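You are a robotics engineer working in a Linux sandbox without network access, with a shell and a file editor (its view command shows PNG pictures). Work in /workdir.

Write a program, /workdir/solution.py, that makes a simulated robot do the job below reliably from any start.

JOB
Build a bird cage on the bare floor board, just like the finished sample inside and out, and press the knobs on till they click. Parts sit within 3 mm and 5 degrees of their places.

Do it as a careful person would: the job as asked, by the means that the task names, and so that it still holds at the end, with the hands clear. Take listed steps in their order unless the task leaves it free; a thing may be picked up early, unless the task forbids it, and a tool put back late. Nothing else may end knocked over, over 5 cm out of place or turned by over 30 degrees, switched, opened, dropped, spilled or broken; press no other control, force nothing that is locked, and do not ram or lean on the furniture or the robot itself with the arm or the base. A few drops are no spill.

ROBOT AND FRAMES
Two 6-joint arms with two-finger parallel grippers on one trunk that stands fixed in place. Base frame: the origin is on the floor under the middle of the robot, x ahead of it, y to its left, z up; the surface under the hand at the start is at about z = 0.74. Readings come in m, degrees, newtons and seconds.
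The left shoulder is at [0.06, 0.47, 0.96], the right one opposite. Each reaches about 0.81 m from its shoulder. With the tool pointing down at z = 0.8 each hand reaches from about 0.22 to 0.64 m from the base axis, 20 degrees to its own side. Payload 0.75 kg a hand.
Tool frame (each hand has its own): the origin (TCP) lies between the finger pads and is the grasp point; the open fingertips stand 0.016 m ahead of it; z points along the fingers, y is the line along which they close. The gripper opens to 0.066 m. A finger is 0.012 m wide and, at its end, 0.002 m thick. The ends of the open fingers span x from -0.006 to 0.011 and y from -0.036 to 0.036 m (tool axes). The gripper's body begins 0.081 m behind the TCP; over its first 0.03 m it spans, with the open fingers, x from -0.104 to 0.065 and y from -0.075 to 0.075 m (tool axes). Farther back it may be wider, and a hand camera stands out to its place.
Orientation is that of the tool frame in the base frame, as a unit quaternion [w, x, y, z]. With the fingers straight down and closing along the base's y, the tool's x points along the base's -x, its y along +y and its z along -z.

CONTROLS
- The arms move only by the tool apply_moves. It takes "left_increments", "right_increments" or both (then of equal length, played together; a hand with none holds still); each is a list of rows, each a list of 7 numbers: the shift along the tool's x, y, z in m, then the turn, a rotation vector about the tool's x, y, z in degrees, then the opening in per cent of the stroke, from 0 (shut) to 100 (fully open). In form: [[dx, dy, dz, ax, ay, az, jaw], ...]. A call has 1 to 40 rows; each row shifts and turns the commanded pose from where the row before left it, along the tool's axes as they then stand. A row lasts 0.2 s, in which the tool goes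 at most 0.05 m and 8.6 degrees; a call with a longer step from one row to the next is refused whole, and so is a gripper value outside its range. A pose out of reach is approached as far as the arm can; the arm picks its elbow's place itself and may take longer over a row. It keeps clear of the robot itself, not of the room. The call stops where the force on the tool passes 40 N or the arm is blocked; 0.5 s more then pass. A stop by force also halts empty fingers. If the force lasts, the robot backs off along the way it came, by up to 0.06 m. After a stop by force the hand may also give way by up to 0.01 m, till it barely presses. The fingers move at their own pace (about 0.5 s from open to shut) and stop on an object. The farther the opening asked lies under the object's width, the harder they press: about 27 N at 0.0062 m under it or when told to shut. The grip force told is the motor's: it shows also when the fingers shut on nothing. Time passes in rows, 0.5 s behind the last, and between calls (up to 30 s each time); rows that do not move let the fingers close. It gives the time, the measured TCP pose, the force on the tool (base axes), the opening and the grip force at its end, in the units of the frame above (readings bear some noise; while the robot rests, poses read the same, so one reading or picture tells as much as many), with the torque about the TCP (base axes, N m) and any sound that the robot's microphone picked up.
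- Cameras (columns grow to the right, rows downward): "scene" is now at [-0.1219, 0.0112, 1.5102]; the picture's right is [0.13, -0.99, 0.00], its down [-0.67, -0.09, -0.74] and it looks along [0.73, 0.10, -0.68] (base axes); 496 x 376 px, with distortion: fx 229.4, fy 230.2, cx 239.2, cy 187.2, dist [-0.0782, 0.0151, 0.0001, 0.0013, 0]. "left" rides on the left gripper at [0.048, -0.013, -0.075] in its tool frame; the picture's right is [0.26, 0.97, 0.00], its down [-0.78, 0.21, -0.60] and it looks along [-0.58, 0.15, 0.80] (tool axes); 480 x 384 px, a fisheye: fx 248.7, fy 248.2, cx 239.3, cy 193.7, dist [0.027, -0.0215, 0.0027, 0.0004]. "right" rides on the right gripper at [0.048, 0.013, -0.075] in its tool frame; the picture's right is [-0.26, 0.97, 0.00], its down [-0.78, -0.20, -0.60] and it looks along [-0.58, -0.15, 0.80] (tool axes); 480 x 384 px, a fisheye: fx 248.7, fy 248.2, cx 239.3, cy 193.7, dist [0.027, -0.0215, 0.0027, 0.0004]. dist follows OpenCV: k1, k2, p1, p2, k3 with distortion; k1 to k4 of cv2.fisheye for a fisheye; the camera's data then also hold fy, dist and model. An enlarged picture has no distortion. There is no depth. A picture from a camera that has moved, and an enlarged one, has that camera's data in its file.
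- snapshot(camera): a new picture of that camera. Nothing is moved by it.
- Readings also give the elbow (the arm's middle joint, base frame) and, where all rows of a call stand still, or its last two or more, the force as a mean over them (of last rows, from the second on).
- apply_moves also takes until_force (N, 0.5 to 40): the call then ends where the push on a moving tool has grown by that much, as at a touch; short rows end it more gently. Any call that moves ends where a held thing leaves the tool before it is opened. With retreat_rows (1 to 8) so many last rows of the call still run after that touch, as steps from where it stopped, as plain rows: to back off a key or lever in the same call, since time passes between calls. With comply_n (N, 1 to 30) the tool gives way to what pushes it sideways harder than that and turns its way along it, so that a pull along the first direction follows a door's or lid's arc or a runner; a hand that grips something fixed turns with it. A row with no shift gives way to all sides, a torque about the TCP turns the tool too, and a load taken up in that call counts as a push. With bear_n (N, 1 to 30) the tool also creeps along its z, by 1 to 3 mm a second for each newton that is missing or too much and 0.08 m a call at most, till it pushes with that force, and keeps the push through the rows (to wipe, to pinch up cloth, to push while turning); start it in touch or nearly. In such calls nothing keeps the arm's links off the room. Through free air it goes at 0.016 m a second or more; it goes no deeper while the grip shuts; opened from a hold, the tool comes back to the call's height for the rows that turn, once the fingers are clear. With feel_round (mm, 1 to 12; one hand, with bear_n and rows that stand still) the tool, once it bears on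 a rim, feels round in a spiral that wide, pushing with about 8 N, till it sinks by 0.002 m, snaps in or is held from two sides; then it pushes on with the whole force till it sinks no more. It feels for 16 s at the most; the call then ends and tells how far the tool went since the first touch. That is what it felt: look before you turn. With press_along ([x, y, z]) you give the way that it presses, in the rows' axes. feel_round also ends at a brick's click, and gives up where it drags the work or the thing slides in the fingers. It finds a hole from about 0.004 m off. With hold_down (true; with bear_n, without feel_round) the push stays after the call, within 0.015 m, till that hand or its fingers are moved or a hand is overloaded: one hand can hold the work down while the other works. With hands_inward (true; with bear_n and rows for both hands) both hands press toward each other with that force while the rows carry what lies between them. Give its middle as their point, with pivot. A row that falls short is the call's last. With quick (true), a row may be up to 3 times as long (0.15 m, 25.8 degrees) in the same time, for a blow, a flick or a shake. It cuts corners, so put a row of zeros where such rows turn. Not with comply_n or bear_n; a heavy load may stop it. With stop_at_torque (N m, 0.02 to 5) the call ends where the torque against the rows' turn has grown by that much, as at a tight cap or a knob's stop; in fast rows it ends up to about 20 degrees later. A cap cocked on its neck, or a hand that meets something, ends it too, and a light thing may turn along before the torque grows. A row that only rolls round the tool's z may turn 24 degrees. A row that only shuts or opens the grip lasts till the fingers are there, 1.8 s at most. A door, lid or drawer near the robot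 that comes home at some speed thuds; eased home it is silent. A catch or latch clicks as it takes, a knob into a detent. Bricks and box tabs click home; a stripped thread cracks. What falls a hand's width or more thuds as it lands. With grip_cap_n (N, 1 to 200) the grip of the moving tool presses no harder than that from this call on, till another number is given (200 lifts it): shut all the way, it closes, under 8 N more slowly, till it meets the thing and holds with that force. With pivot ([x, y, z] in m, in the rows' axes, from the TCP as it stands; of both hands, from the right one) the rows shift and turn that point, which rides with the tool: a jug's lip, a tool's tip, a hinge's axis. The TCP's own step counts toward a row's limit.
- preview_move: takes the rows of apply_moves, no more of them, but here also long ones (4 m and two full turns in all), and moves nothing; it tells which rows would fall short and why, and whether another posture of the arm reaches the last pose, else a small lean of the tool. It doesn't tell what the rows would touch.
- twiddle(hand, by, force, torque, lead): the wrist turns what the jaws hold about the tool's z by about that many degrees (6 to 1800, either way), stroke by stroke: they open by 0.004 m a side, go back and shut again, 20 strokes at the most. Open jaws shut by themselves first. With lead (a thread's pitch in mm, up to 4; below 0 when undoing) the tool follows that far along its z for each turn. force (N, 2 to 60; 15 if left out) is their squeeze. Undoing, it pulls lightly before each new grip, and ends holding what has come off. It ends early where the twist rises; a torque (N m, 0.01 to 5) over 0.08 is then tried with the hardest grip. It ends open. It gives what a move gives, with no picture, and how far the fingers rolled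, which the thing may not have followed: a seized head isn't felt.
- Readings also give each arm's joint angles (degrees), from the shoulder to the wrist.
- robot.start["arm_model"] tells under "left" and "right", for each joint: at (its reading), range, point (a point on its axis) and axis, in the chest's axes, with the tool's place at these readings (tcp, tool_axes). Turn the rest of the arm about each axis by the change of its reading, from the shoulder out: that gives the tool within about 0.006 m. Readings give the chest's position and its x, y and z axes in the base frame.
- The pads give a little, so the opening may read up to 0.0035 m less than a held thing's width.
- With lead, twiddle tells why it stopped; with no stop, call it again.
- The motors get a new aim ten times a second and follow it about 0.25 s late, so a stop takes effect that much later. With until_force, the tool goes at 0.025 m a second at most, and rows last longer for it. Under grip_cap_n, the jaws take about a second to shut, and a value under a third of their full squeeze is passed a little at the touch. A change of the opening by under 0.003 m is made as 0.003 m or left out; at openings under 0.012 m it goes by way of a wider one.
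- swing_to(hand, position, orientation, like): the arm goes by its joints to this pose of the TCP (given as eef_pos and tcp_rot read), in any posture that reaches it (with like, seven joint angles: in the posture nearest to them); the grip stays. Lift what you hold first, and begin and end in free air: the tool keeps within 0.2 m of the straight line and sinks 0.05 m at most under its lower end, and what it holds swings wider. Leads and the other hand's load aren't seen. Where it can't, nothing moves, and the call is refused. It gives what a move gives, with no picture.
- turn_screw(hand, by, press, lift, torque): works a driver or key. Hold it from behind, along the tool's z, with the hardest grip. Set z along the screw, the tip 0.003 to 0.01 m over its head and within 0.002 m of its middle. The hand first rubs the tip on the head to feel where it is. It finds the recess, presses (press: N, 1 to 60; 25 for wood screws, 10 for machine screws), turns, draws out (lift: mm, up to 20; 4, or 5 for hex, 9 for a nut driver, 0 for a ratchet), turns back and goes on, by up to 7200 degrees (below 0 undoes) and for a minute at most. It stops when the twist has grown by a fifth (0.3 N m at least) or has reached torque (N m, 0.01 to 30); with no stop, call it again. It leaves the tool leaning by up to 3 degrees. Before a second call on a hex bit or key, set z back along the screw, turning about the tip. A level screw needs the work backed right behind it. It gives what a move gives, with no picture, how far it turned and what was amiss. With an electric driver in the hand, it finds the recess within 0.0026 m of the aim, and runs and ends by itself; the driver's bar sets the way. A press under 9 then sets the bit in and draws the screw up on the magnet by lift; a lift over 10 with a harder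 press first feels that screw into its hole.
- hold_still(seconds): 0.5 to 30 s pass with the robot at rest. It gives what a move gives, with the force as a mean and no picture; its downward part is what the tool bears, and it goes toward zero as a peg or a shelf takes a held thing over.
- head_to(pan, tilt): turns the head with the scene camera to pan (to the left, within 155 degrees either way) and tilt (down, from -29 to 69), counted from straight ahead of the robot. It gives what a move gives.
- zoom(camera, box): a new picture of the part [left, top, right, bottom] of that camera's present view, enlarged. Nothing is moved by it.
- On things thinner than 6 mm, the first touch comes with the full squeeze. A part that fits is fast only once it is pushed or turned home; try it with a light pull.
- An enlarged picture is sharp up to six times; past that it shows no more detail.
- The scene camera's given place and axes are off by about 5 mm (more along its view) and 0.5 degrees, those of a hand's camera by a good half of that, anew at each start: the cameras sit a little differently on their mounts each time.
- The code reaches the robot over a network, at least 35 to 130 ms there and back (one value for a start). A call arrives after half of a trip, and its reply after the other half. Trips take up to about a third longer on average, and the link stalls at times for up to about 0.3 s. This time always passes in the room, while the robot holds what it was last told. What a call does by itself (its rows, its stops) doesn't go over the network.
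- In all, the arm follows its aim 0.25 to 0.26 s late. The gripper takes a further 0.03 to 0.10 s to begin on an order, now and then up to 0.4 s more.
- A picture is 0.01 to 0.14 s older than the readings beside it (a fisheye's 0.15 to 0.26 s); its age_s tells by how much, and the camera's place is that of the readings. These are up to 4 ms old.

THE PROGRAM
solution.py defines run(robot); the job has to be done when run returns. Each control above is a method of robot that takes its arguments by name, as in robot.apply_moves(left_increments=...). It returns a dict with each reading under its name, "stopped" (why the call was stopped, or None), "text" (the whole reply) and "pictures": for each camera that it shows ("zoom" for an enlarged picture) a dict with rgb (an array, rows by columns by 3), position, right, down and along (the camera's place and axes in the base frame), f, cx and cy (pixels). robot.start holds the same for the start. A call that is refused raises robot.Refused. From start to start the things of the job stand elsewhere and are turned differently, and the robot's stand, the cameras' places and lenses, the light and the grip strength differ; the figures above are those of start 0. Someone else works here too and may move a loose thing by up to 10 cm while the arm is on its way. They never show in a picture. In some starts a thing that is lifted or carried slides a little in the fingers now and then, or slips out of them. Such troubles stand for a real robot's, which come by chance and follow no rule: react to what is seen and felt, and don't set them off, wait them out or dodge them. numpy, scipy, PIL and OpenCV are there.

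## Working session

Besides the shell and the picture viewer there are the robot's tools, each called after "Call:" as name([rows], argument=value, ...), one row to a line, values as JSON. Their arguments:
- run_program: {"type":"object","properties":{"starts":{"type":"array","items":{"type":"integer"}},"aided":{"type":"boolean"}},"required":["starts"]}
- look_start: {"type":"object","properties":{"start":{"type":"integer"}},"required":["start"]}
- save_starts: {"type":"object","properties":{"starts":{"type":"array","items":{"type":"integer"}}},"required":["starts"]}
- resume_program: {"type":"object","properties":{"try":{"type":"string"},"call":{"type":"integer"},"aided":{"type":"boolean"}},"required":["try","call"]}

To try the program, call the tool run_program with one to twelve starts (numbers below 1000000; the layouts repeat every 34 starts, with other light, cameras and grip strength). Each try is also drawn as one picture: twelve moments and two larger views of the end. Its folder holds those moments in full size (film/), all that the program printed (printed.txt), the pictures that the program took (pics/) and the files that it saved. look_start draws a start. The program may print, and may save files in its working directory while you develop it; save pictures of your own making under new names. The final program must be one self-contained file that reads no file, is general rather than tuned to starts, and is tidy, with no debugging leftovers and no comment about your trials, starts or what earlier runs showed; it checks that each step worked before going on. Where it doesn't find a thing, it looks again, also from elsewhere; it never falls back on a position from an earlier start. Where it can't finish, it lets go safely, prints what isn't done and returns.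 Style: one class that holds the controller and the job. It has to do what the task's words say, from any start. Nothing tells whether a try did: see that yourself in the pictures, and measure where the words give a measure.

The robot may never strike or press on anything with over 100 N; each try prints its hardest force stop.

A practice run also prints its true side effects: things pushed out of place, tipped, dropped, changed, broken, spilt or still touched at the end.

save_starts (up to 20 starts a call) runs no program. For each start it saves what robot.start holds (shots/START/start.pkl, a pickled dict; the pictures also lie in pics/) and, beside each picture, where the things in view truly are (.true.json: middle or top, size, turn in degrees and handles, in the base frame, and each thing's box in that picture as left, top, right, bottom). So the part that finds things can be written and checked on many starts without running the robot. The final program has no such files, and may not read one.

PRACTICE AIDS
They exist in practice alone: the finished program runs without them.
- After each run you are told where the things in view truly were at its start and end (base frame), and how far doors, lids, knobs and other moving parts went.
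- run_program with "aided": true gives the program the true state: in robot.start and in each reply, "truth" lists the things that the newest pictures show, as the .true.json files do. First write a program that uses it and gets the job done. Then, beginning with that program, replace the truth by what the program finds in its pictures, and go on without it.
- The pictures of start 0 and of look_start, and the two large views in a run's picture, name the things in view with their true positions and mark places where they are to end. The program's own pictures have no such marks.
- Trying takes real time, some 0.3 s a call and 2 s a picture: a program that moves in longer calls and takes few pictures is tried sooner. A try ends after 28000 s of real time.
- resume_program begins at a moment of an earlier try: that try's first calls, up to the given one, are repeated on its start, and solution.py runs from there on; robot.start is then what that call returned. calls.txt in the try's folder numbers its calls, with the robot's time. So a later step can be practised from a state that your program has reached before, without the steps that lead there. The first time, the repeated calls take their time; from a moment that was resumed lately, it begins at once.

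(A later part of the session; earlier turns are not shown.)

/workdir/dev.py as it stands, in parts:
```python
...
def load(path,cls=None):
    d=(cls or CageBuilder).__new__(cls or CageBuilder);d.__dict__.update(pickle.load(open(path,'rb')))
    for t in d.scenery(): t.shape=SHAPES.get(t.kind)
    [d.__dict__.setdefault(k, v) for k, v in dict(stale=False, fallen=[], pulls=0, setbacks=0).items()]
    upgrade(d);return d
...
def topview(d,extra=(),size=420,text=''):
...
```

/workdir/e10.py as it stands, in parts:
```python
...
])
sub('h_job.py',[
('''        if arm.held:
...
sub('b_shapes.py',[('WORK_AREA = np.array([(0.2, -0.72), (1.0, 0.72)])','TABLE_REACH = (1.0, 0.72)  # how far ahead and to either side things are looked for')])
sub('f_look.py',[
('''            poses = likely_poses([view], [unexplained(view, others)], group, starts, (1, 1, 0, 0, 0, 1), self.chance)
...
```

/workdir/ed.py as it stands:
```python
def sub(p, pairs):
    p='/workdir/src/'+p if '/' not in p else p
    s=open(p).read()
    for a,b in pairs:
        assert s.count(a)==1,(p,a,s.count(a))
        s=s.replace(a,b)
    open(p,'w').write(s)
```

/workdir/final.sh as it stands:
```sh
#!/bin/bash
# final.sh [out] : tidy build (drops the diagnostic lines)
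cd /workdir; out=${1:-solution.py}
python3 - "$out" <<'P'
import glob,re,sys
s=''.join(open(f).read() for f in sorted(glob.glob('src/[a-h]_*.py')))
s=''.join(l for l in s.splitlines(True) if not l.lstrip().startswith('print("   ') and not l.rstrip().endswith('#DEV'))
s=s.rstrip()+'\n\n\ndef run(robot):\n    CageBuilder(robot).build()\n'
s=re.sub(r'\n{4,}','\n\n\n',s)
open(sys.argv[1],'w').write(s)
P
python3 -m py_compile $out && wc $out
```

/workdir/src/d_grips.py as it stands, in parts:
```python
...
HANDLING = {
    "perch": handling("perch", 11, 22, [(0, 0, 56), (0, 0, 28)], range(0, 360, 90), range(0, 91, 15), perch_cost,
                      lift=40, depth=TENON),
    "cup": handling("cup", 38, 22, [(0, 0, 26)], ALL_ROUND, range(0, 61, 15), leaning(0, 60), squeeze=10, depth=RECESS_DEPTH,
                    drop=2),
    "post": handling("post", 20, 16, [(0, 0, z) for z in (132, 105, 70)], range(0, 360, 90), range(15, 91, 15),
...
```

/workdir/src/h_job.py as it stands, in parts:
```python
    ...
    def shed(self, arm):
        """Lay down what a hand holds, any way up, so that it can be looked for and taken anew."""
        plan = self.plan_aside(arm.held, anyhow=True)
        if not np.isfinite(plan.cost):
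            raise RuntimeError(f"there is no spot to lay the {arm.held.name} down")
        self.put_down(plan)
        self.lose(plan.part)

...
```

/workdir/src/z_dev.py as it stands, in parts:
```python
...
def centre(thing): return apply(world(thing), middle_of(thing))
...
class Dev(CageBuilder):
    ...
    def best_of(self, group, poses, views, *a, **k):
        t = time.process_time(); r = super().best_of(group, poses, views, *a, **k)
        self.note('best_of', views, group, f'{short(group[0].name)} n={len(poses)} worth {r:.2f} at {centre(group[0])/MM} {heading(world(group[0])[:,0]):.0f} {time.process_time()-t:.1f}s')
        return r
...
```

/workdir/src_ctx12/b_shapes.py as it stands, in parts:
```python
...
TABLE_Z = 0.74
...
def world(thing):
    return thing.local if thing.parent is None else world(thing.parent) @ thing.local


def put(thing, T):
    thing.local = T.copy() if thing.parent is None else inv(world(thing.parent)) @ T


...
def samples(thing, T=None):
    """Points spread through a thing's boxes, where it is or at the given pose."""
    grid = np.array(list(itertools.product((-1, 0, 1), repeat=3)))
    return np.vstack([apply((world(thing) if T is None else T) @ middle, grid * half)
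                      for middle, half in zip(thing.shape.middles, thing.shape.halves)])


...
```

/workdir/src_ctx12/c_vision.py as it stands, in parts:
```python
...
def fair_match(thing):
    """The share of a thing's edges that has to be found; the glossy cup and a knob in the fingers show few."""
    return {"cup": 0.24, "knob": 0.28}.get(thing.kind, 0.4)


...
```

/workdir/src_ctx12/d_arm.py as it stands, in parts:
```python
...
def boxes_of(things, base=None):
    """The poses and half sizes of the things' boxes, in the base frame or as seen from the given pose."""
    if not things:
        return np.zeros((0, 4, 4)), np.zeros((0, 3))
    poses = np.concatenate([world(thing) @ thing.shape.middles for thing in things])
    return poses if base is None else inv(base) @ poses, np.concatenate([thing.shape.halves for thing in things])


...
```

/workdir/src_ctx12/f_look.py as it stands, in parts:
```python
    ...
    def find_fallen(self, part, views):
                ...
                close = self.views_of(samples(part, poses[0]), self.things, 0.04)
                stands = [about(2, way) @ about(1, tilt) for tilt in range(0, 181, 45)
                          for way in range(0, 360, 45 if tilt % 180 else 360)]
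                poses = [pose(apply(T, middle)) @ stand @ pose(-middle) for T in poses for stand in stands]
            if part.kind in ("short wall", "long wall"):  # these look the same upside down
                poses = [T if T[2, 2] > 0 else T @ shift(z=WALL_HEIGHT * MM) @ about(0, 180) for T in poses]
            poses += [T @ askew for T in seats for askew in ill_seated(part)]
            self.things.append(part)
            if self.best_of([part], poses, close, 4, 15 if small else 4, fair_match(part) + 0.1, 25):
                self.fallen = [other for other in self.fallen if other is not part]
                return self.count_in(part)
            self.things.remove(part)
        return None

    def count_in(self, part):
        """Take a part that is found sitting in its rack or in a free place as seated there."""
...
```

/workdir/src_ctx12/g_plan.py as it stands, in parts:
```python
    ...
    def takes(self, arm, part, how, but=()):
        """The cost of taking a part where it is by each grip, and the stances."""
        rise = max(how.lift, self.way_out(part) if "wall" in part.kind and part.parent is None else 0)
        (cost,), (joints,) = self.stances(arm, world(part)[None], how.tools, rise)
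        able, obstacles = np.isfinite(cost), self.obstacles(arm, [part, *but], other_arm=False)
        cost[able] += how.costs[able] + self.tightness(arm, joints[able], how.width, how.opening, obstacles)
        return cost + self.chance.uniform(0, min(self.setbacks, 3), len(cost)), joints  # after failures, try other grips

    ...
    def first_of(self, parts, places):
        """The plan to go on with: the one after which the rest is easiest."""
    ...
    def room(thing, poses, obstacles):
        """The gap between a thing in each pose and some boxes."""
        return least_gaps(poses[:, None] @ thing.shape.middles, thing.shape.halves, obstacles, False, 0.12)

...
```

```bash
cd /workdir && grep "^==\|^the\|^no \|^there\|^END\|DROP\|drop" runs/054_start190/printed.txt | cut -c1-170 | tail -50; ls runs/054_start190 | head -80 | tr '\n' ' '; sed -n 325,370p src/c_vision.py
```

```text
== @268 t=514 fit post 3/postR right cost 0.1 tilt 30 to [309.45 -92.52 760.  ]
== @305 t=563 fit post 4/postR right cost 0.1 tilt 15 to [308.13  43.84 760.  ]
== @341 t=608 fit perch 1/postR right cost 1.1 tilt 15 to [461.62 -23.09 760.  ]
== @385 t=678 fit short wall 2/wallR left cost 0.4 tilt 20 to [308.66 -24.13 760.  ]
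== DROP short wall 2 of the wall rack at [438.43 159.91 964.5 ]
dropped for practice
== @405 [164] fallen short wall 2/wallR [516.45 341.07 743.46] up [-0.03 -1.    0.06]
the short wall 2 of the wall rack can't be brought to its place
== @424 [172] fallen short wall 2/wallR not found
== @430 t=742 fit short wall 1/wallR left cost 0.4 tilt 20 to [308.63 -24.17 760.  ]
== @542 t=842 fit door wall 3/wallR left cost 0.5 tilt 30 to [416.42  44.53 760.  ]
the door wall 3 of the wall rack isn't where it was
== @560 [209] fallen short wall 2/wallR not found
== @563 [210] fallen door wall 3/wallR [586.73 324.3  822.5 ] up [-0. -0.  1.]
== @569 t=882 fit door wall 3/wallR left cost 1.2 tilt 30 to [416.34  44.5  760.  ]
== @632 t=961 pull wallR left cost 0.0 tilt 15 width 16 to [532.99 316.32] -88
the fingers don't get round the wall rack
== @649 t=985 pull wallR left cost 0.0 tilt 15 width 16 to [533.28 328.68] -90
the fingers don't get round the wall rack
== @666 t=1008 pull wallR left cost 0.3 tilt 0 width 16 to [531.11 338.56] -84
== @689 t=1038 pass long wall 4/wallR left cost 3.2 tilt 40 to [ 518.65   70.5  1008.26]
== DROP long wall 4 of the wall rack at [635.13 325.01 878.68]
dropped for practice
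== @712 [271] fallen short wall 2/wallR [675.62 672.11 812.01] up [-0.99 -0.01  0.14]
== @715 [272] fallen long wall 4/wallR [704.67 341.06 759.93] up [0.   0.97 0.24]
== @721 t=1091 fit short wall 2/wallR left cost 1.8 tilt 22 to [524.59 -22.73 760.  ]
the short wall 2 of the wall rack isn't where it was
== @736 [280] fallen short wall 2/wallR [526.94 381.44 746.39] up [-0.26 -0.96  0.01]
== @742 t=1118 pass short wall 2/wallR left cost 10.6 tilt 15 to [ 305.69  -61.67 1042.16]
the short wall 2 of the wall rack isn't where it was
== @757 [288] fallen short wall 2/wallR [503.44 365.6  771.78] up [-0.3   0.95  0.04]
== @763 t=1146 pass short wall 2/wallR left cost 10.6 tilt 7 to [460.01  63.52 973.33]
the short wall 2 of the wall rack has moved
the short wall 2 of the wall rack has slipped out of the fingers
== @802 [306] fallen short wall 2/wallR [514.67 334.19 734.32] up [-0.18 -0.98  0.  ]
the short wall 2 of the wall rack can't be brought to its place
== @815 [312] fallen short wall 2/wallR [725.4  691.38 788.84] up [0.99 0.   0.14]
== @821 t=1232 pass short wall 2/wallR left cost 13.9 tilt 47 to [ 482.34  119.99 1013.69]
the short wall 2 of the wall rack isn't where it was
== @836 [320] fallen short wall 2/wallR not found
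== @842 t=1262 pass long wall 4/wallR left cost 11.5 tilt 19 to [ 360.25 -120.94 1020.36]
the long wall 4 of the wall rack has slipped out of the fingers
== @865 [328] fallen short wall 2/wallR [661.87 241.45 759.2 ] up [ 0.26 -0.97  0.02]
== @874 [331] fallen long wall 4/wallR not found
== @880 t=1320 pass short wall 2/wallR left cost 11.5 tilt 9 to [ 484.69  -27.59 1123.46]
== @911 t=1384 fit short wall 2/wallR right cost 0.4 tilt 9 to [524.61 -22.78 760.  ]
the short wall 2 of the wall rack doesn't go into its grooves
the right arm doesn't get to its goal
the right arm doesn't get to its goal
END 8 clicked 0 fails 15 cpu 480
calls.txt ck004.pkl ck027.pkl ck039.pkl ck058.pkl ck075.pkl ck087.pkl ck106.pkl ck123.pkl ck139.pkl ck158.pkl ck190.pkl ck227.pkl ck265.pkl ck302.pkl ck338.pkl ck375.pkl ck398.pkl ck411.pkl ck532.pkl ck547.pkl ck622.pkl ck641.pkl ck658.pkl ck680.pkl ck705.pkl ck726.pkl ck747.pkl ck781.pkl ck789.pkl ck808.pkl ck826.pkl ck855.pkl ck901.pkl drives.pkl end.pkl fail086.pkl fail1109.pkl fail395.pkl fail411.pkl fail546.pkl fail640.pkl fail657.pkl fail702.pkl fail725.pkl fail746.pkl fail778.pkl fail785.pkl fail808.pkl fail825.pkl fail851.pkl film film.png pics printed.txt solution.py v001.jpg v002.jpg v003.jpg v004.jpg v005.jpg v006.jpg v007.jpg v008.jpg v009.jpg v010.jpg v011.jpg v012.jpg v013.jpg v014.jpg v015.jpg v016.jpg v017.jpg v018.jpg v019.jpg v020.jpg v021.jpg v022.jpg v023.jpg v024.jpg     The group rides on its first thing. Each start pose is moved level onto such a colour in the first view, behind the
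    table's edge; the best are then varied along and about those of the base's axes that are free.
    """
    parts = [(part, inv(world(group[0])) @ world(thing)) for thing in group for part in thing.shape.pieces
             if not part.cut and part.stuff != ROUGH]
    areas, stuffs = np.array([(part.area, part.stuff) for part, _ in parts]).T
    weights = areas / np.sqrt((stuffs[:, None] == stuffs) @ areas)
    drawn = [parts[k] for k in chance.choice(len(parts), 160, p=weights / weights.sum())]
    points = np.array([apply(T, chance.dirichlet(np.full(len(part.points), 2 / len(part.points))) @ part.points)
                       for part, T in drawn])
    stuff, middle, size = np.array([part.stuff for part, _ in drawn]), points.mean(0), np.ptp(points, axis=0).max()
    points, tries, eye = points - middle, starts @ pose(middle), world(views[0].camera)[:3, 3]
    anchors, inside = chance.integers(len(points), size=len(tries)), np.zeros(len(tries), bool)
    for kind in np.unique(stuff):
        (rows, columns), own = np.nonzero(likes[0][..., kind] > 0.5), np.flatnonzero(stuff[anchors] == kind)
        if len(rows):
            rays = sight_lines(views[0], np.c_[columns, rows][chance.integers(len(rows), size=len(own))])
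            arms = np.einsum("nij,nj->ni", tries[own, :3, :3], points[anchors[own]])
            reach = (tries[own, 2, 3] + arms[:, 2] - eye[2]) / np.minimum(rays[:, 2], -0.01)
            tries[own, :3, 3] = eye + rays * reach[:, None] - arms
            x, y = tries[own, :2, 3].T
            inside[own] = (x > edge(y) - 0.01) & (x < TABLE_REACH[0]) & (np.abs(y) < TABLE_REACH[1])
    tries, best = tries[inside][:5000], []
    for blur in (0.05, 0.035, 0.02, 0.012, 0.006):
        if not len(tries):
            return []
        spots = (points @ tries[:, :3, :3].transpose(0, 2, 1) + tries[:, None, :3, 3]).reshape(-1, 3)
        worth = -0.15 * np.abs(tries[:, 2, :3]).min(1)  # things come to rest with one of their axes level
        for view, like in zip(views, likes):
            scale = view.lens["f"] / np.median(length(tries[:, :3, 3] - world(view.camera)[:3, 3]))
            field = np.pad(cv2.GaussianBlur(like, (0, 0), max(blur * size * scale, 0.5)), ((1, 1), (1, 1), (0, 0)))
            u, v = np.clip(np.rint(pixels(view, spots) + 1), 0, np.array(field.shape[1::-1]) - 1).astype(int).T
            worth += field[v, u, np.tile(stuff, len(tries))].reshape(len(tries), -1).mean(1) / len(views)
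        best = []
        while len(best) < 3 * count and worth.max() > 0.15:
            best.append((tries[worth.argmax()], worth.max()))
            near = length(tries[:, :3, 3] - best[-1][0][:3, 3]) < 0.15 * size + 0.01
            worth[near & (np.sum(tries[:, :3, :3] * best[-1][0][:3, :3], (1, 2)) > (2.7 if size > 0.05 else -2))] = 0
        tries = np.repeat(np.reshape([T for T, _ in best], (-1, 4, 4)), 150, 0)
        jitter = chance.standard_normal((len(tries), 6)) * np.repeat([size, 2], 3) * blur * freedom
        jitter[::150] = 0
        tries[:, :3, 3] += jitter[:, :3]
        tries[:, :3, :3] = Rotation.from_rotvec(jitter[:, 3:]).as_matrix() @ tries[:, :3, :3] if best else 0
    return [(T @ pose(-middle), worth) for T, worth in best[:count]]
```

```bash
cd /workdir && cat > t187c.py <<'E'
from dev import *
d=load('runs/054_start187/fail443.pkl')
w=next(p for p in d.parts if p.kind=='long wall')
if w not in d.things: d.things.append(w)
how=HANDLING['lying long wall']; arm=d.arms[0]
def n(): return int(np.isfinite(d.takes(arm,w,how)[0]).sum())
print('now',n())
allt=list(d.things)
for t in allt:
    if t is w: continue
    d.things=[x for x in allt if x is not t]
    k=n()
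    if k: print('without',t.name,k)
d.things=[x for x in allt if not (x.parent and x.parent.kind=='wall rack')]
print('rack empty',n())
d.things=allt
cv2.imwrite('m.png',topview(d,size=900))
E
python3 t187c.py; grep -n "platform" src/*.py
```

```text
now 0
without platform 56
without short wall 1 of the wall rack 2
without door wall 3 of the wall rack 23
without knob 4 1
rack empty 28
src/b_shapes.py:103:            "platform": shape([block((-300, 200), 650, (0, 835))]),
src/e_move.py:18:        self.things = [frame("platform", kind="platform")]  # those whose places are known
```

```bash
cd /workdir && cat > troom.py <<'E'
from dev import *
seen=set()
for f in sorted(glob.glob('runs/05[0-4]_*/ck*.pkl')+glob.glob('runs/05[0-4]_*/fail*.pkl')+glob.glob('runs/04[4-9]_*/ck*.pkl')):
    try: d=load(f)
    except Exception as e: continue
    for p in d.parts:
        if p in d.things and p.parent is None and p.kind not in('cup','knob','roof') :
            key=(f.split('/')[1],p.name,tuple(np.round(centre(p)*100)))
            if key in seen: continue
            seen.add(key)
            r=d.room(p,world(p)[None],boxes_of([t for t in d.things if t is not p]))[0]
            print(f[5:],p.name[:13],np.round(centre(p)*1000),'room %.0f low %.0f'%(r*1000,(samples(p)[:,2].min()-TABLE_Z)*1000))
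E
python3 troom.py | cut -c1-110
```

```text
046_start82/ck639.pkl short wall 1  [ 335. -107.  835.] room -8 low 19
048_start89/ck741.pkl short wall 2  [364. 332. 772.] room -2 low 25
048_start89/ck762.pkl short wall 2  [364. 323. 772.] room -2 low 26
048_start89/ck775.pkl short wall 2  [366. 322. 772.] room -2 low 26
048_start89/ck800.pkl short wall 2  [349. 321. 771.] room -2 low 10
048_start89/ck893.pkl short wall 2  [423. 350. 774.] room 0 low 30
048_start89/ck953.pkl short wall 2  [484. 243. 761.] room -3 low -1
049_start89/ck663.pkl short wall 2  [509. 288. 773.] room -0 low 30
049_start89/ck756.pkl short wall 2  [534. 451. 742.] room 9 low -2
050_start89/ck1029.pkl short wall 2  [437. 398. 768.] room -1 low -1
050_start89/ck771.pkl short wall 2  [576. 315. 773.] room -2 low 25
050_start89/ck891.pkl short wall 2  [385. 371. 773.] room -0 low 30
050_start89/ck919.pkl short wall 2  [375. 375. 774.] room 0 low 30
050_start89/ck932.pkl short wall 2  [369. 375. 773.] room 0 low 30
050_start89/ck958.pkl short wall 2  [364. 378. 773.] room -0 low 30
051_start93/ck794.pkl long wall 4 o [480. 418. 773.] room -5 low 10
054_start189/ck795.pkl short wall 1  [357. 241. 823.] room -21 low 8
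054_start190/ck726.pkl long wall 4 o [705. 341. 760.] room -2 low -1
054_start194/ck517.pkl door wall 3 o [590. 381. 833.] room -11 low 27
054_start195/ck413.pkl short wall 1  [430. 285. 767.] room -5 low -0
```

```bash
cd /workdir && cat > troom2.py <<'E'
from dev import *
seen=set()
for f in sorted(glob.glob('runs/054_*/fail*.pkl')+glob.glob('runs/053_*/fail*.pkl')):
    try: d=load(f)
    except Exception as e: continue
    for p in d.parts:
        if p.parent is None and 'wall' in p.kind and centre(p)[2]<0.86:
            key=(f.split('/')[1],p.name,tuple(np.round(centre(p)*100)))
            if key in seen: continue
            seen.add(key)
            r=d.room(p,world(p)[None],boxes_of([t for t in d.things if t is not p]))[0]
            print(f[5:],p.name[:13],np.round(centre(p)*1000),'room %.0f low %.0f'%(r*1000,(samples(p)[:,2].min()-TABLE_Z)*1000))
E
python3 troom2.py | cut -c1-110; grep -B1 "^== .*fallen" runs/054_start190/printed.txt | grep -v "^--" | cut -c1-150;  cat runs/054_start190/*.json 2>/dev/null | head -5
```

```text
054_start186/fail409.pkl short wall 1  [448. 361. 822.] room -22 low 8
054_start187/fail443.pkl long wall 4 o [360. 255. 754.] room 1 low -1
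054_start187/fail456.pkl long wall 4 o [359. 255. 755.] room 1 low 1
054_start189/fail673.pkl long wall 4 o [563. 295. 823.] room -22 low 8
054_start189/fail794.pkl short wall 1  [357. 241. 823.] room -21 low 8
054_start190/fail411.pkl short wall 2  [516. 341. 743.] room -13 low -6
054_start190/fail546.pkl door wall 3 o [587. 324. 823.] room -22 low 8
054_start190/fail725.pkl short wall 2  [676. 672. 812.] room 120 low -0
054_start190/fail725.pkl long wall 4 o [705. 341. 760.] room -2 low -1
054_start190/fail746.pkl short wall 2  [527. 381. 746.] room -14 low -13
054_start190/fail808.pkl short wall 2  [515. 334. 734.] room -8 low -20
054_start190/fail825.pkl short wall 2  [725. 691. 789.] room 120 low -23
054_start192/fail539.pkl long wall 4 o [638. 332. 823.] room -22 low 8
054_start194/fail514.pkl door wall 3 o [590. 381. 833.] room -11 low 27
054_start194/fail807.pkl long wall 4 o [622. 389. 823.] room -22 low 8
054_start195/fail501.pkl short wall 1  [430. 285. 767.] room -4 low -0
  [164@405] best_of left+scene short wall 2/wallR n=8 worth 59.02 at [516.45 341.07 743.46] 80 0.6s
== @405 [164] fallen short wall 2/wallR [516.45 341.07 743.46] up [-0.03 -1.    0.06]
  [172@424] best_of left+scene short wall 2/wallR n=8 worth 0.00 at [516.45 341.07 743.46] 80 0.6s
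== @424 [172] fallen short wall 2/wallR not found
  [209@560] best_of left+scene short wall 2/wallR n=8 worth 0.00 at [516.43 341.02 743.53] 80 0.6s
== @560 [209] fallen short wall 2/wallR not found
  [210@563] best_of left+scene door wall 3/wallR n=50 worth 106.50 at [592.02 323.75 822.22] -102 3.6s
== @563 [210] fallen door wall 3/wallR [586.73 324.3  822.5 ] up [-0. -0.  1.]
  [271@712] best_of left+scene short wall 2/wallR n=8 worth 55.53 at [675.62 672.11 812.01] -144 0.7s
== @712 [271] fallen short wall 2/wallR [675.62 672.11 812.01] up [-0.99 -0.01  0.14]
  [272@715] best_of left+scene long wall 4/wallR n=50 worth 156.16 at [704.67 341.06 759.93] -87 5.2s
== @715 [272] fallen long wall 4/wallR [704.67 341.06 759.93] up [0.   0.97 0.24]
  [280@736] best_of left+scene short wall 2/wallR n=8 worth 43.33 at [526.94 381.44 746.39] -94 0.7s
== @736 [280] fallen short wall 2/wallR [526.94 381.44 746.39] up [-0.26 -0.96  0.01]
  [288@757] best_of left+scene short wall 2/wallR n=8 worth 174.17 at [503.44 365.6  771.78] -93 0.8s
== @757 [288] fallen short wall 2/wallR [503.44 365.6  771.78] up [-0.3   0.95  0.04]
  [306@802] best_of left+scene short wall 2/wallR n=8 worth 33.70 at [514.67 334.19 734.32] 93 0.6s
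== @802 [306] fallen short wall 2/wallR [514.67 334.19 734.32] up [-0.18 -0.98  0.  ]
  [312@815] best_of left+scene short wall 2/wallR n=8 worth 38.07 at [725.4  691.38 788.84] -142 0.7s
== @815 [312] fallen short wall 2/wallR [725.4  691.38 788.84] up [0.99 0.   0.14]
  [320@836] best_of left+scene short wall 2/wallR n=8 worth 0.00 at [725.4  691.38 788.84] -142 0.8s
== @836 [320] fallen short wall 2/wallR not found
  [328@865] best_of left+scene short wall 2/wallR n=8 worth 240.23 at [661.87 241.45 759.2 ] 89 0.8s
== @865 [328] fallen short wall 2/wallR [661.87 241.45 759.2 ] up [ 0.26 -0.97  0.02]
  [331@874] best_of left+scene long wall 4/wallR n=8 worth 0.00 at [672.76 218.82 901.76] -84 0.7s
== @874 [331] fallen long wall 4/wallR not found
```

```bash
cd /workdir && python3 - <<'E'
from ed import sub
sub('f_look.py',[("""            if self.best_of([part], poses, close, 4, 15 if small else 4, fair_match(part) + 0.1, 25):
                self.fallen = [other for other in self.fallen if other is not part]
                return self.count_in(part)
            self.things.remove(part)
        return None
""","""            if (self.best_of([part], poses, close, 4, 15 if small else 4, fair_match(part) + 0.1, 25)
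                    and (small or not self.sunk_in(part))):
                self.fallen = [other for other in self.fallen if other is not part]
                return self.count_in(part)
            self.things.remove(part)
            put(part, last)
        return None

    def sunk_in(self, part):
        \"\"\"Whether a part would reach down into the table, so that the edges it was fitted to can't be its own.\"\"\"
        x, y, z = samples(part).T
        return np.any((z < TABLE_Z - 0.005) & (x > self.edge(y)))
""")])
sub('h_job.py',[("""        if not np.isfinite(plan.cost):
            if plan.part.parent is None:
""","""        if not np.isfinite(plan.cost) and self.setbacks > 3:  # taking another part first may make room
            plan = self.first_of(parts, places)
        if not np.isfinite(plan.cost):
            if plan.part.parent is None:
""")])
E
cat src/z_dev.py | sed -n 1,115p; cat mk.sh; grep -n "def put\b" -A6 src/*.py; grep -n "def attach" -A8 src/*.py
```

```text
import pickle, time, io, base64, zlib, sys
np.set_printoptions(precision=2, suppress=True, linewidth=200)
_fit = fit
LOG = []
VERBOSE = [True]
def centre(thing): return apply(world(thing), middle_of(thing))
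def short(n): return n.replace(' of the ', '/').replace(' rack', 'R').replace('sample', 'S')
def overlay(view, things, targets, scale=1.5):
    im = cv2.resize(view.lens['rgb'], None, fx=scale, fy=scale, interpolation=cv2.INTER_CUBIC)
    m = edge_marks(view, things, targets, most=1500)
    if m:
        find_edges(m, 4); ok = ((m.score > .1) & (np.abs(m.place) < 1.3)).any(1)
        for p, o in zip(m.uv, ok):
            c = (p + .5) * scale - .5
            cv2.circle(im, (int(c[0] * 16), int(c[1] * 16)), 12, (0, 255, 255) if o else (255, 0, 255), -1, cv2.LINE_AA, 4)
    return im
def upgrade(d):
    for a in d.arms: a.failures = getattr(a, 'failures', 0)
    for p in d.parts:
        if not hasattr(p, 'rack'):
            p.rack = next((r for r in d.racks if r.name in p.name), None)
            p.racked = p.rack and flat(*np.multiply(RACKED[p.rack.kind][int(p.name.split(' of ')[0][-1]) - 1][1], MM), 0)
class Dev(CageBuilder):
    n = 0; calls = 0
    def call(self, control, **a):
        r = super().call(control, **a); self.calls += 1; self.last = {k: v for k, v in r.items() if k != 'pictures'}; self.now = r.get('time_s', 0) or getattr(self, 'now', 0)
        for l in r['text'].splitlines():
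            if control not in ('zoom', 'snapshot') and not l.startswith(('left_', 'right_', 'time_s', 'chest', 'head pan', 'left joints', 'right joints', 'stops so far', 'stopped in')): print('  TEXT', self.calls, l[:200])
        if r.get('stopped'): print('  STOP', self.calls, control, r['stopped'])
        return r
    def note(self, tag, views, targets, text):
        self.n += 1
        print(f'  [{self.n}@{self.calls}] {tag}', '+'.join(v.camera.name for v in views), text)
        if not views: return
        ims = [overlay(v, self.scenery(), targets) for v in views]; H = max(i.shape[0] for i in ims)
        cv2.imwrite(f'v{self.n:03d}.jpg', np.hstack([np.pad(i, ((0, H - i.shape[0]), (0, 0), (0, 0))) for i in ims])[..., ::-1], [1, 88])
    def match(self, views, targets, *a, **k):
        before = world(targets[0]).copy(); t = time.process_time()
        r = super().match(views, targets, *a, **k)
        d = difference(world(targets[0]), before)
        self.note('match', views, targets, ('ok ' if r.good else 'BAD ') + ' '.join(f'{short(x.name)}:{r.match[x.name]:.2f}/{r.count[x.name]}' for x in targets[:3]) + f' all {r.overall:.2f} strain {r.strain:.1f} moved {d[:3]/MM} {d[3:]/DEG} {time.process_time()-t:.1f}s')
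        return r
    def best_of(self, group, poses, views, *a, **k):
        t = time.process_time(); r = super().best_of(group, poses, views, *a, **k)
        self.note('best_of', views, group, f'{short(group[0].name)} n={len(poses)} worth {r:.2f} at {centre(group[0])/MM} {heading(world(group[0])[:,0]):.0f} {time.process_time()-t:.1f}s')
        return r
    def drive(self, arm, path, force=(0, 0, 0), touching=False):
        if arm.held and not touching: self.drop_on_way(arm, path)
        j0, aim0 = arm.joints.copy(), arm.aim.copy()
        r = super().drive(arm, path, force, touching)
        LOG.append(dict(arm=arm.name, j0=j0, aim0=aim0, path=path, force=np.array(force), touching=touching, j1=arm.joints.copy(), aim1=arm.aim.copy(), held=arm.held and arm.held.kind, stopped=r, call=self.calls, lag=(arm.drift.copy(), arm.friction.copy()), f=self.last[arm.name + '_force']))
        return r
    def report(self):
        for a in self.arms: print(a.name, 'offsets', self.offsets(a), 'mount', difference(a.camera.local, a.bracket)[:3] / MM, a.friction)
    def dump(self, name):
        r, self.robot = self.robot, None
        for c in [self.head] + [a.camera for a in self.arms]: c.lens = dict(c.lens, rgb=np.zeros_like(c.lens['rgb']))
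        pickle.dump(self.__dict__, open(name, 'wb')); self.robot = r
    fails = 0
    def look_round(self):
        if self.head is None: super().look_round()
    def attempt(self, step, *a):
        def traced(*a):
            try: step(*a)
            except ValueError: import traceback; traceback.print_exc(file=sys.stdout); raise
        return super().attempt(traced, *a)
    dropped = ()
    def drop_on_way(self, arm, path):
        kind = arm.held.kind.split()[-1]
        if 'wall' in kind and 'wall' not in DROPS: kind = arm.held.name.split(' of ')[0][-1]
        if kind in DROPS and kind not in self.dropped and len(path) > 12 and self.site is not None:
            self.dropped += (kind,)
            chance = np.random.default_rng(int(abs(arm.joints[0]) * 1000))
            self.drive(arm, path[:int(len(path) * chance.uniform(.1, .75))], touching=True)
            self.drop(arm)
    def drop(self, arm):
        part = arm.held; print('== DROP', part.name, 'at', centre(part) / MM)
        arm.held = None; self.send(arm, [[0.] * 6 + [min(100, (arm.width + .008) / STROKE * 100)]] * 6); self.send(arm, [[0.] * 6 + [arm.jaw]] * 3); self.lose(part)
        raise RuntimeError('dropped for practice')
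    def take(self, plan):
        fresh = plan.arm.held is None and self.other(plan.arm).held is None
        super().take(plan); kind = plan.part.kind.split()[-1] + '^'
        if 'wall' in kind and 'wall^' not in DROPS: kind = plan.part.name.split(' of ')[0][-1] + '^'
        if fresh and kind in DROPS and kind not in self.dropped: self.dropped += (kind,); self.drop(plan.arm)
    def guesses(self, part, views):
        t = time.process_time(); r = super().guesses(part, views)
        print(f'  [g@{self.calls}]', short(part.name), '+'.join(v.camera.name for v in views), ' '.join(f'{w:.2f}@{np.rint(apply(T, middle_of(part)) / MM).astype(int)}' for T, w in r[:3]), f'{time.process_time()-t:.1f}s')
        return r
    def find_fallen(self, part, views):
        super().find_fallen(part, views)
        print(f'== @{self.calls} [{self.n}] fallen', short(part.name), *((centre(part) / MM, 'up', world(part)[2, :3]) if part in self.things else ('not found',)))
    def review(self):
        self.look_round(); self.dump(f'ck{self.calls:03d}.pkl'); self.steps -= 1
        if self.steps < 0: raise KeyboardInterrupt
        super().review()
    def recover(self, *a, **k):
        self.fails += 1; self.dump(f'fail{self.calls:03d}.pkl')
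        if self.fails > MAXFAIL: raise KeyboardInterrupt
        super().recover(*a, **k)
    def say(self, what, plan):
        g = world(plan.part) @ plan.grip
        print(f'== @{self.calls} t={self.now:.0f} {what} {short(plan.part.name)} {plan.arm.name} cost {plan.cost:.1f} tilt {np.arccos(np.clip(-g[2,2],-1,1))/DEG:.0f}', f'width {plan.how.width/MM:.0f} to {plan.path[-1][:2,3]/MM} {heading(plan.path[-1][:,0]):.0f}' if what == 'pull' else f'to {plan.goal[:3,3]/MM}')
    def fit_part(self, plan): self.say('fit', plan); super().fit_part(plan)
    def hand_over(self, plan):
        plan.goal = plan.onward.start; self.say('pass', plan); super().hand_over(plan)
    def lay_aside(self, plan): self.say('aside', plan); super().lay_aside(plan)
    def straighten(self, plan): print(f'== @{self.calls} straighten {short(plan.part.name)} {plan.arm.name} {plan.cost:.1f}'); super().straighten(plan)
    def press(self, place): print(f'== @{self.calls} press {place.part.name}'); super().press(place)
    def pull(self, plan): self.say('pull', plan); super().pull(plan)
    def set_jaws(self, arm, width, *a, **k):
        r = super().set_jaws(arm, width, *a, **k)
        if width == 0 or abs(arm.width - width) > .003: print(f'   jaws @{self.calls} {width/MM:.0f} -> {arm.width/MM:.1f}')
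        return r
MAXFAIL = 24
#!/bin/bash
# mk.sh [checkpoint] [steps] : dev build
cd /workdir; cat src/[a-h]_*.py src/z_dev.py > solution.py
python3 - "$@" <<'P' >> solution.py
import sys,base64,zlib
a=sys.argv[1:]+['','','']
print('CK=%r'%(base64.b64encode(zlib.compress(open(a[0],'rb').read())).decode() if a[0] not in('','-') else None))
print('STEPS=%s'%(a[1] or 999))
print('DROPS=%r'%a[2].split(','))
P
cat src/run_dev.py >> solution.py; python3 -m py_compile solution.py
src/b_shapes.py:144:def put(thing, T):
src/b_shapes.py-145-    thing.local = T.copy() if thing.parent is None else inv(world(thing.parent)) @ T
src/b_shapes.py-146-
src/b_shapes.py-147-
src/b_shapes.py-148-def attach(thing, parent):
src/b_shapes.py-149-    T = world(thing)
src/b_shapes.py-150-    thing.parent = parent
src/b_shapes.py:148:def attach(thing, parent):
src/b_shapes.py-149-    T = world(thing)
src/b_shapes.py-150-    thing.parent = parent
src/b_shapes.py-151-    put(thing, T)
src/b_shapes.py-152-
src/b_shapes.py-153-
src/b_shapes.py-154-def rides_on(thing, other):
src/b_shapes.py-155-    return thing is not None and (thing is other or rides_on(thing.parent, other))
src/b_shapes.py-156-
```

```bash
cd /workdir && ./final.sh && python3 lint.py solution.py; cp solution.py final_055.py; rm -rf src_ctx13; cp -r src src_ctx13; md5sum solution.py; diff final_047.py solution.py
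```

```text
  2504  16785 138321 solution.py
unused top ['run']
unused methods ['__init__']
unread attrs set()
leaning unused {'point', 'azimuth'}
wall_handlings unused {'azimuth'}
self undefined set()
a00212faecf85e9af8b7dcc7b0c24af3  solution.py
893a894,904
> def rim_of(half):
>     """Poses on both faces of a wall's stiles and rails, with x along the wood and y inward.
> 
>     They lean so that the outer finger comes lower: it then still catches the wood if the wall tips under the inner one.
>     """
>     spots = [((side * (half - 6), 0, z), (-side, 0, 0)) for side in (1, -1) for z in (30, 55, 94, 119)]
>     spots += [((x * half, 0, z), (0, 0, side)) for side, z in ((1, 6.5), (-1, WALL_HEIGHT - 6.5)) for x in (-0.42, 0.42)]
>     return [pose(np.multiply(spot, MM), face) @ about(2, heading(inward @ face[:3, :3]) - 90) @ about(0, 11) @ shift(z=3 * MM)
>             for spot, inward in spots for face in about(0, (90, -90))]
> 
> 
896c907
<     lever the posts over. Lying flat, it has to be taken by a stile, which is a weak grip."""
---
>     lever the posts over. Lying flat, it has to be pinched by its rim, which is a weak grip."""
900,902c911,912
<             "lying " + kind: handling(kind, 12, 6, [(x, 0, z) for x in (6 - half, half - 6) for z in (52, 97)], (90, 270),
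<                                       range(0, 46, 15), lambda point, azimuth, tilt: 8 + (tilt / 30) ** 2,
<                                       [about(0, a) @ shift(z=-1.6 * MM) for a in (90, -90)], by_tips=True)}
---
>             "lying " + kind: handling(kind, 12, 10, [(0, 0, 0)], (0, 180), range(0, 46, 15),
>                                       lambda point, azimuth, tilt: 8 + (tilt / 30) ** 2, rim_of(half), by_tips=True)}
1480c1490,1491
<             if self.best_of([part], poses, close, 4, 15 if small else 4, fair_match(part) + 0.1, 25):
---
>             if (self.best_of([part], poses, close, 4, 15 if small else 4, fair_match(part) + 0.1, 25)
>                     and (small or not self.sunk_in(part))):
1483a1495
>             put(part, last)
1485a1498,1502
>     def sunk_in(self, part):
>         """Whether a part would reach down into the table, so that the edges it was fitted to can't be its own."""
>         x, y, z = samples(part).T
>         return np.any((z < TABLE_Z - 0.005) & (x > self.edge(y)))
> 
2004c2021
<             self.slide(arm, shift(z=-0.006) @ world(arm.tool), pace=0.1, touching=True)  # down onto what it lies on
---
>             self.slide(arm, shift(z=-0.006) @ world(arm.tool), pace=0.1, touching=True)  # down onto the wires
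2013a2031,2032
>         if how.by_tips:
>             loosen(self.belief, part, 0, (6, 0, 0), world(arm.tool), pivot=apply(world(arm.tool), FINGERTIP[0]))
2419a2439,2440
>         if not np.isfinite(plan.cost) and self.setbacks > 3:  # taking another part first may make room
>             plan = self.first_of(parts, places)
2468,2469c2489,2490
<         for _ in range(90):
<             if self.setbacks > 10 or self.finished():
---
>         for _ in range(120):
>             if self.setbacks > 16 or self.finished():
```

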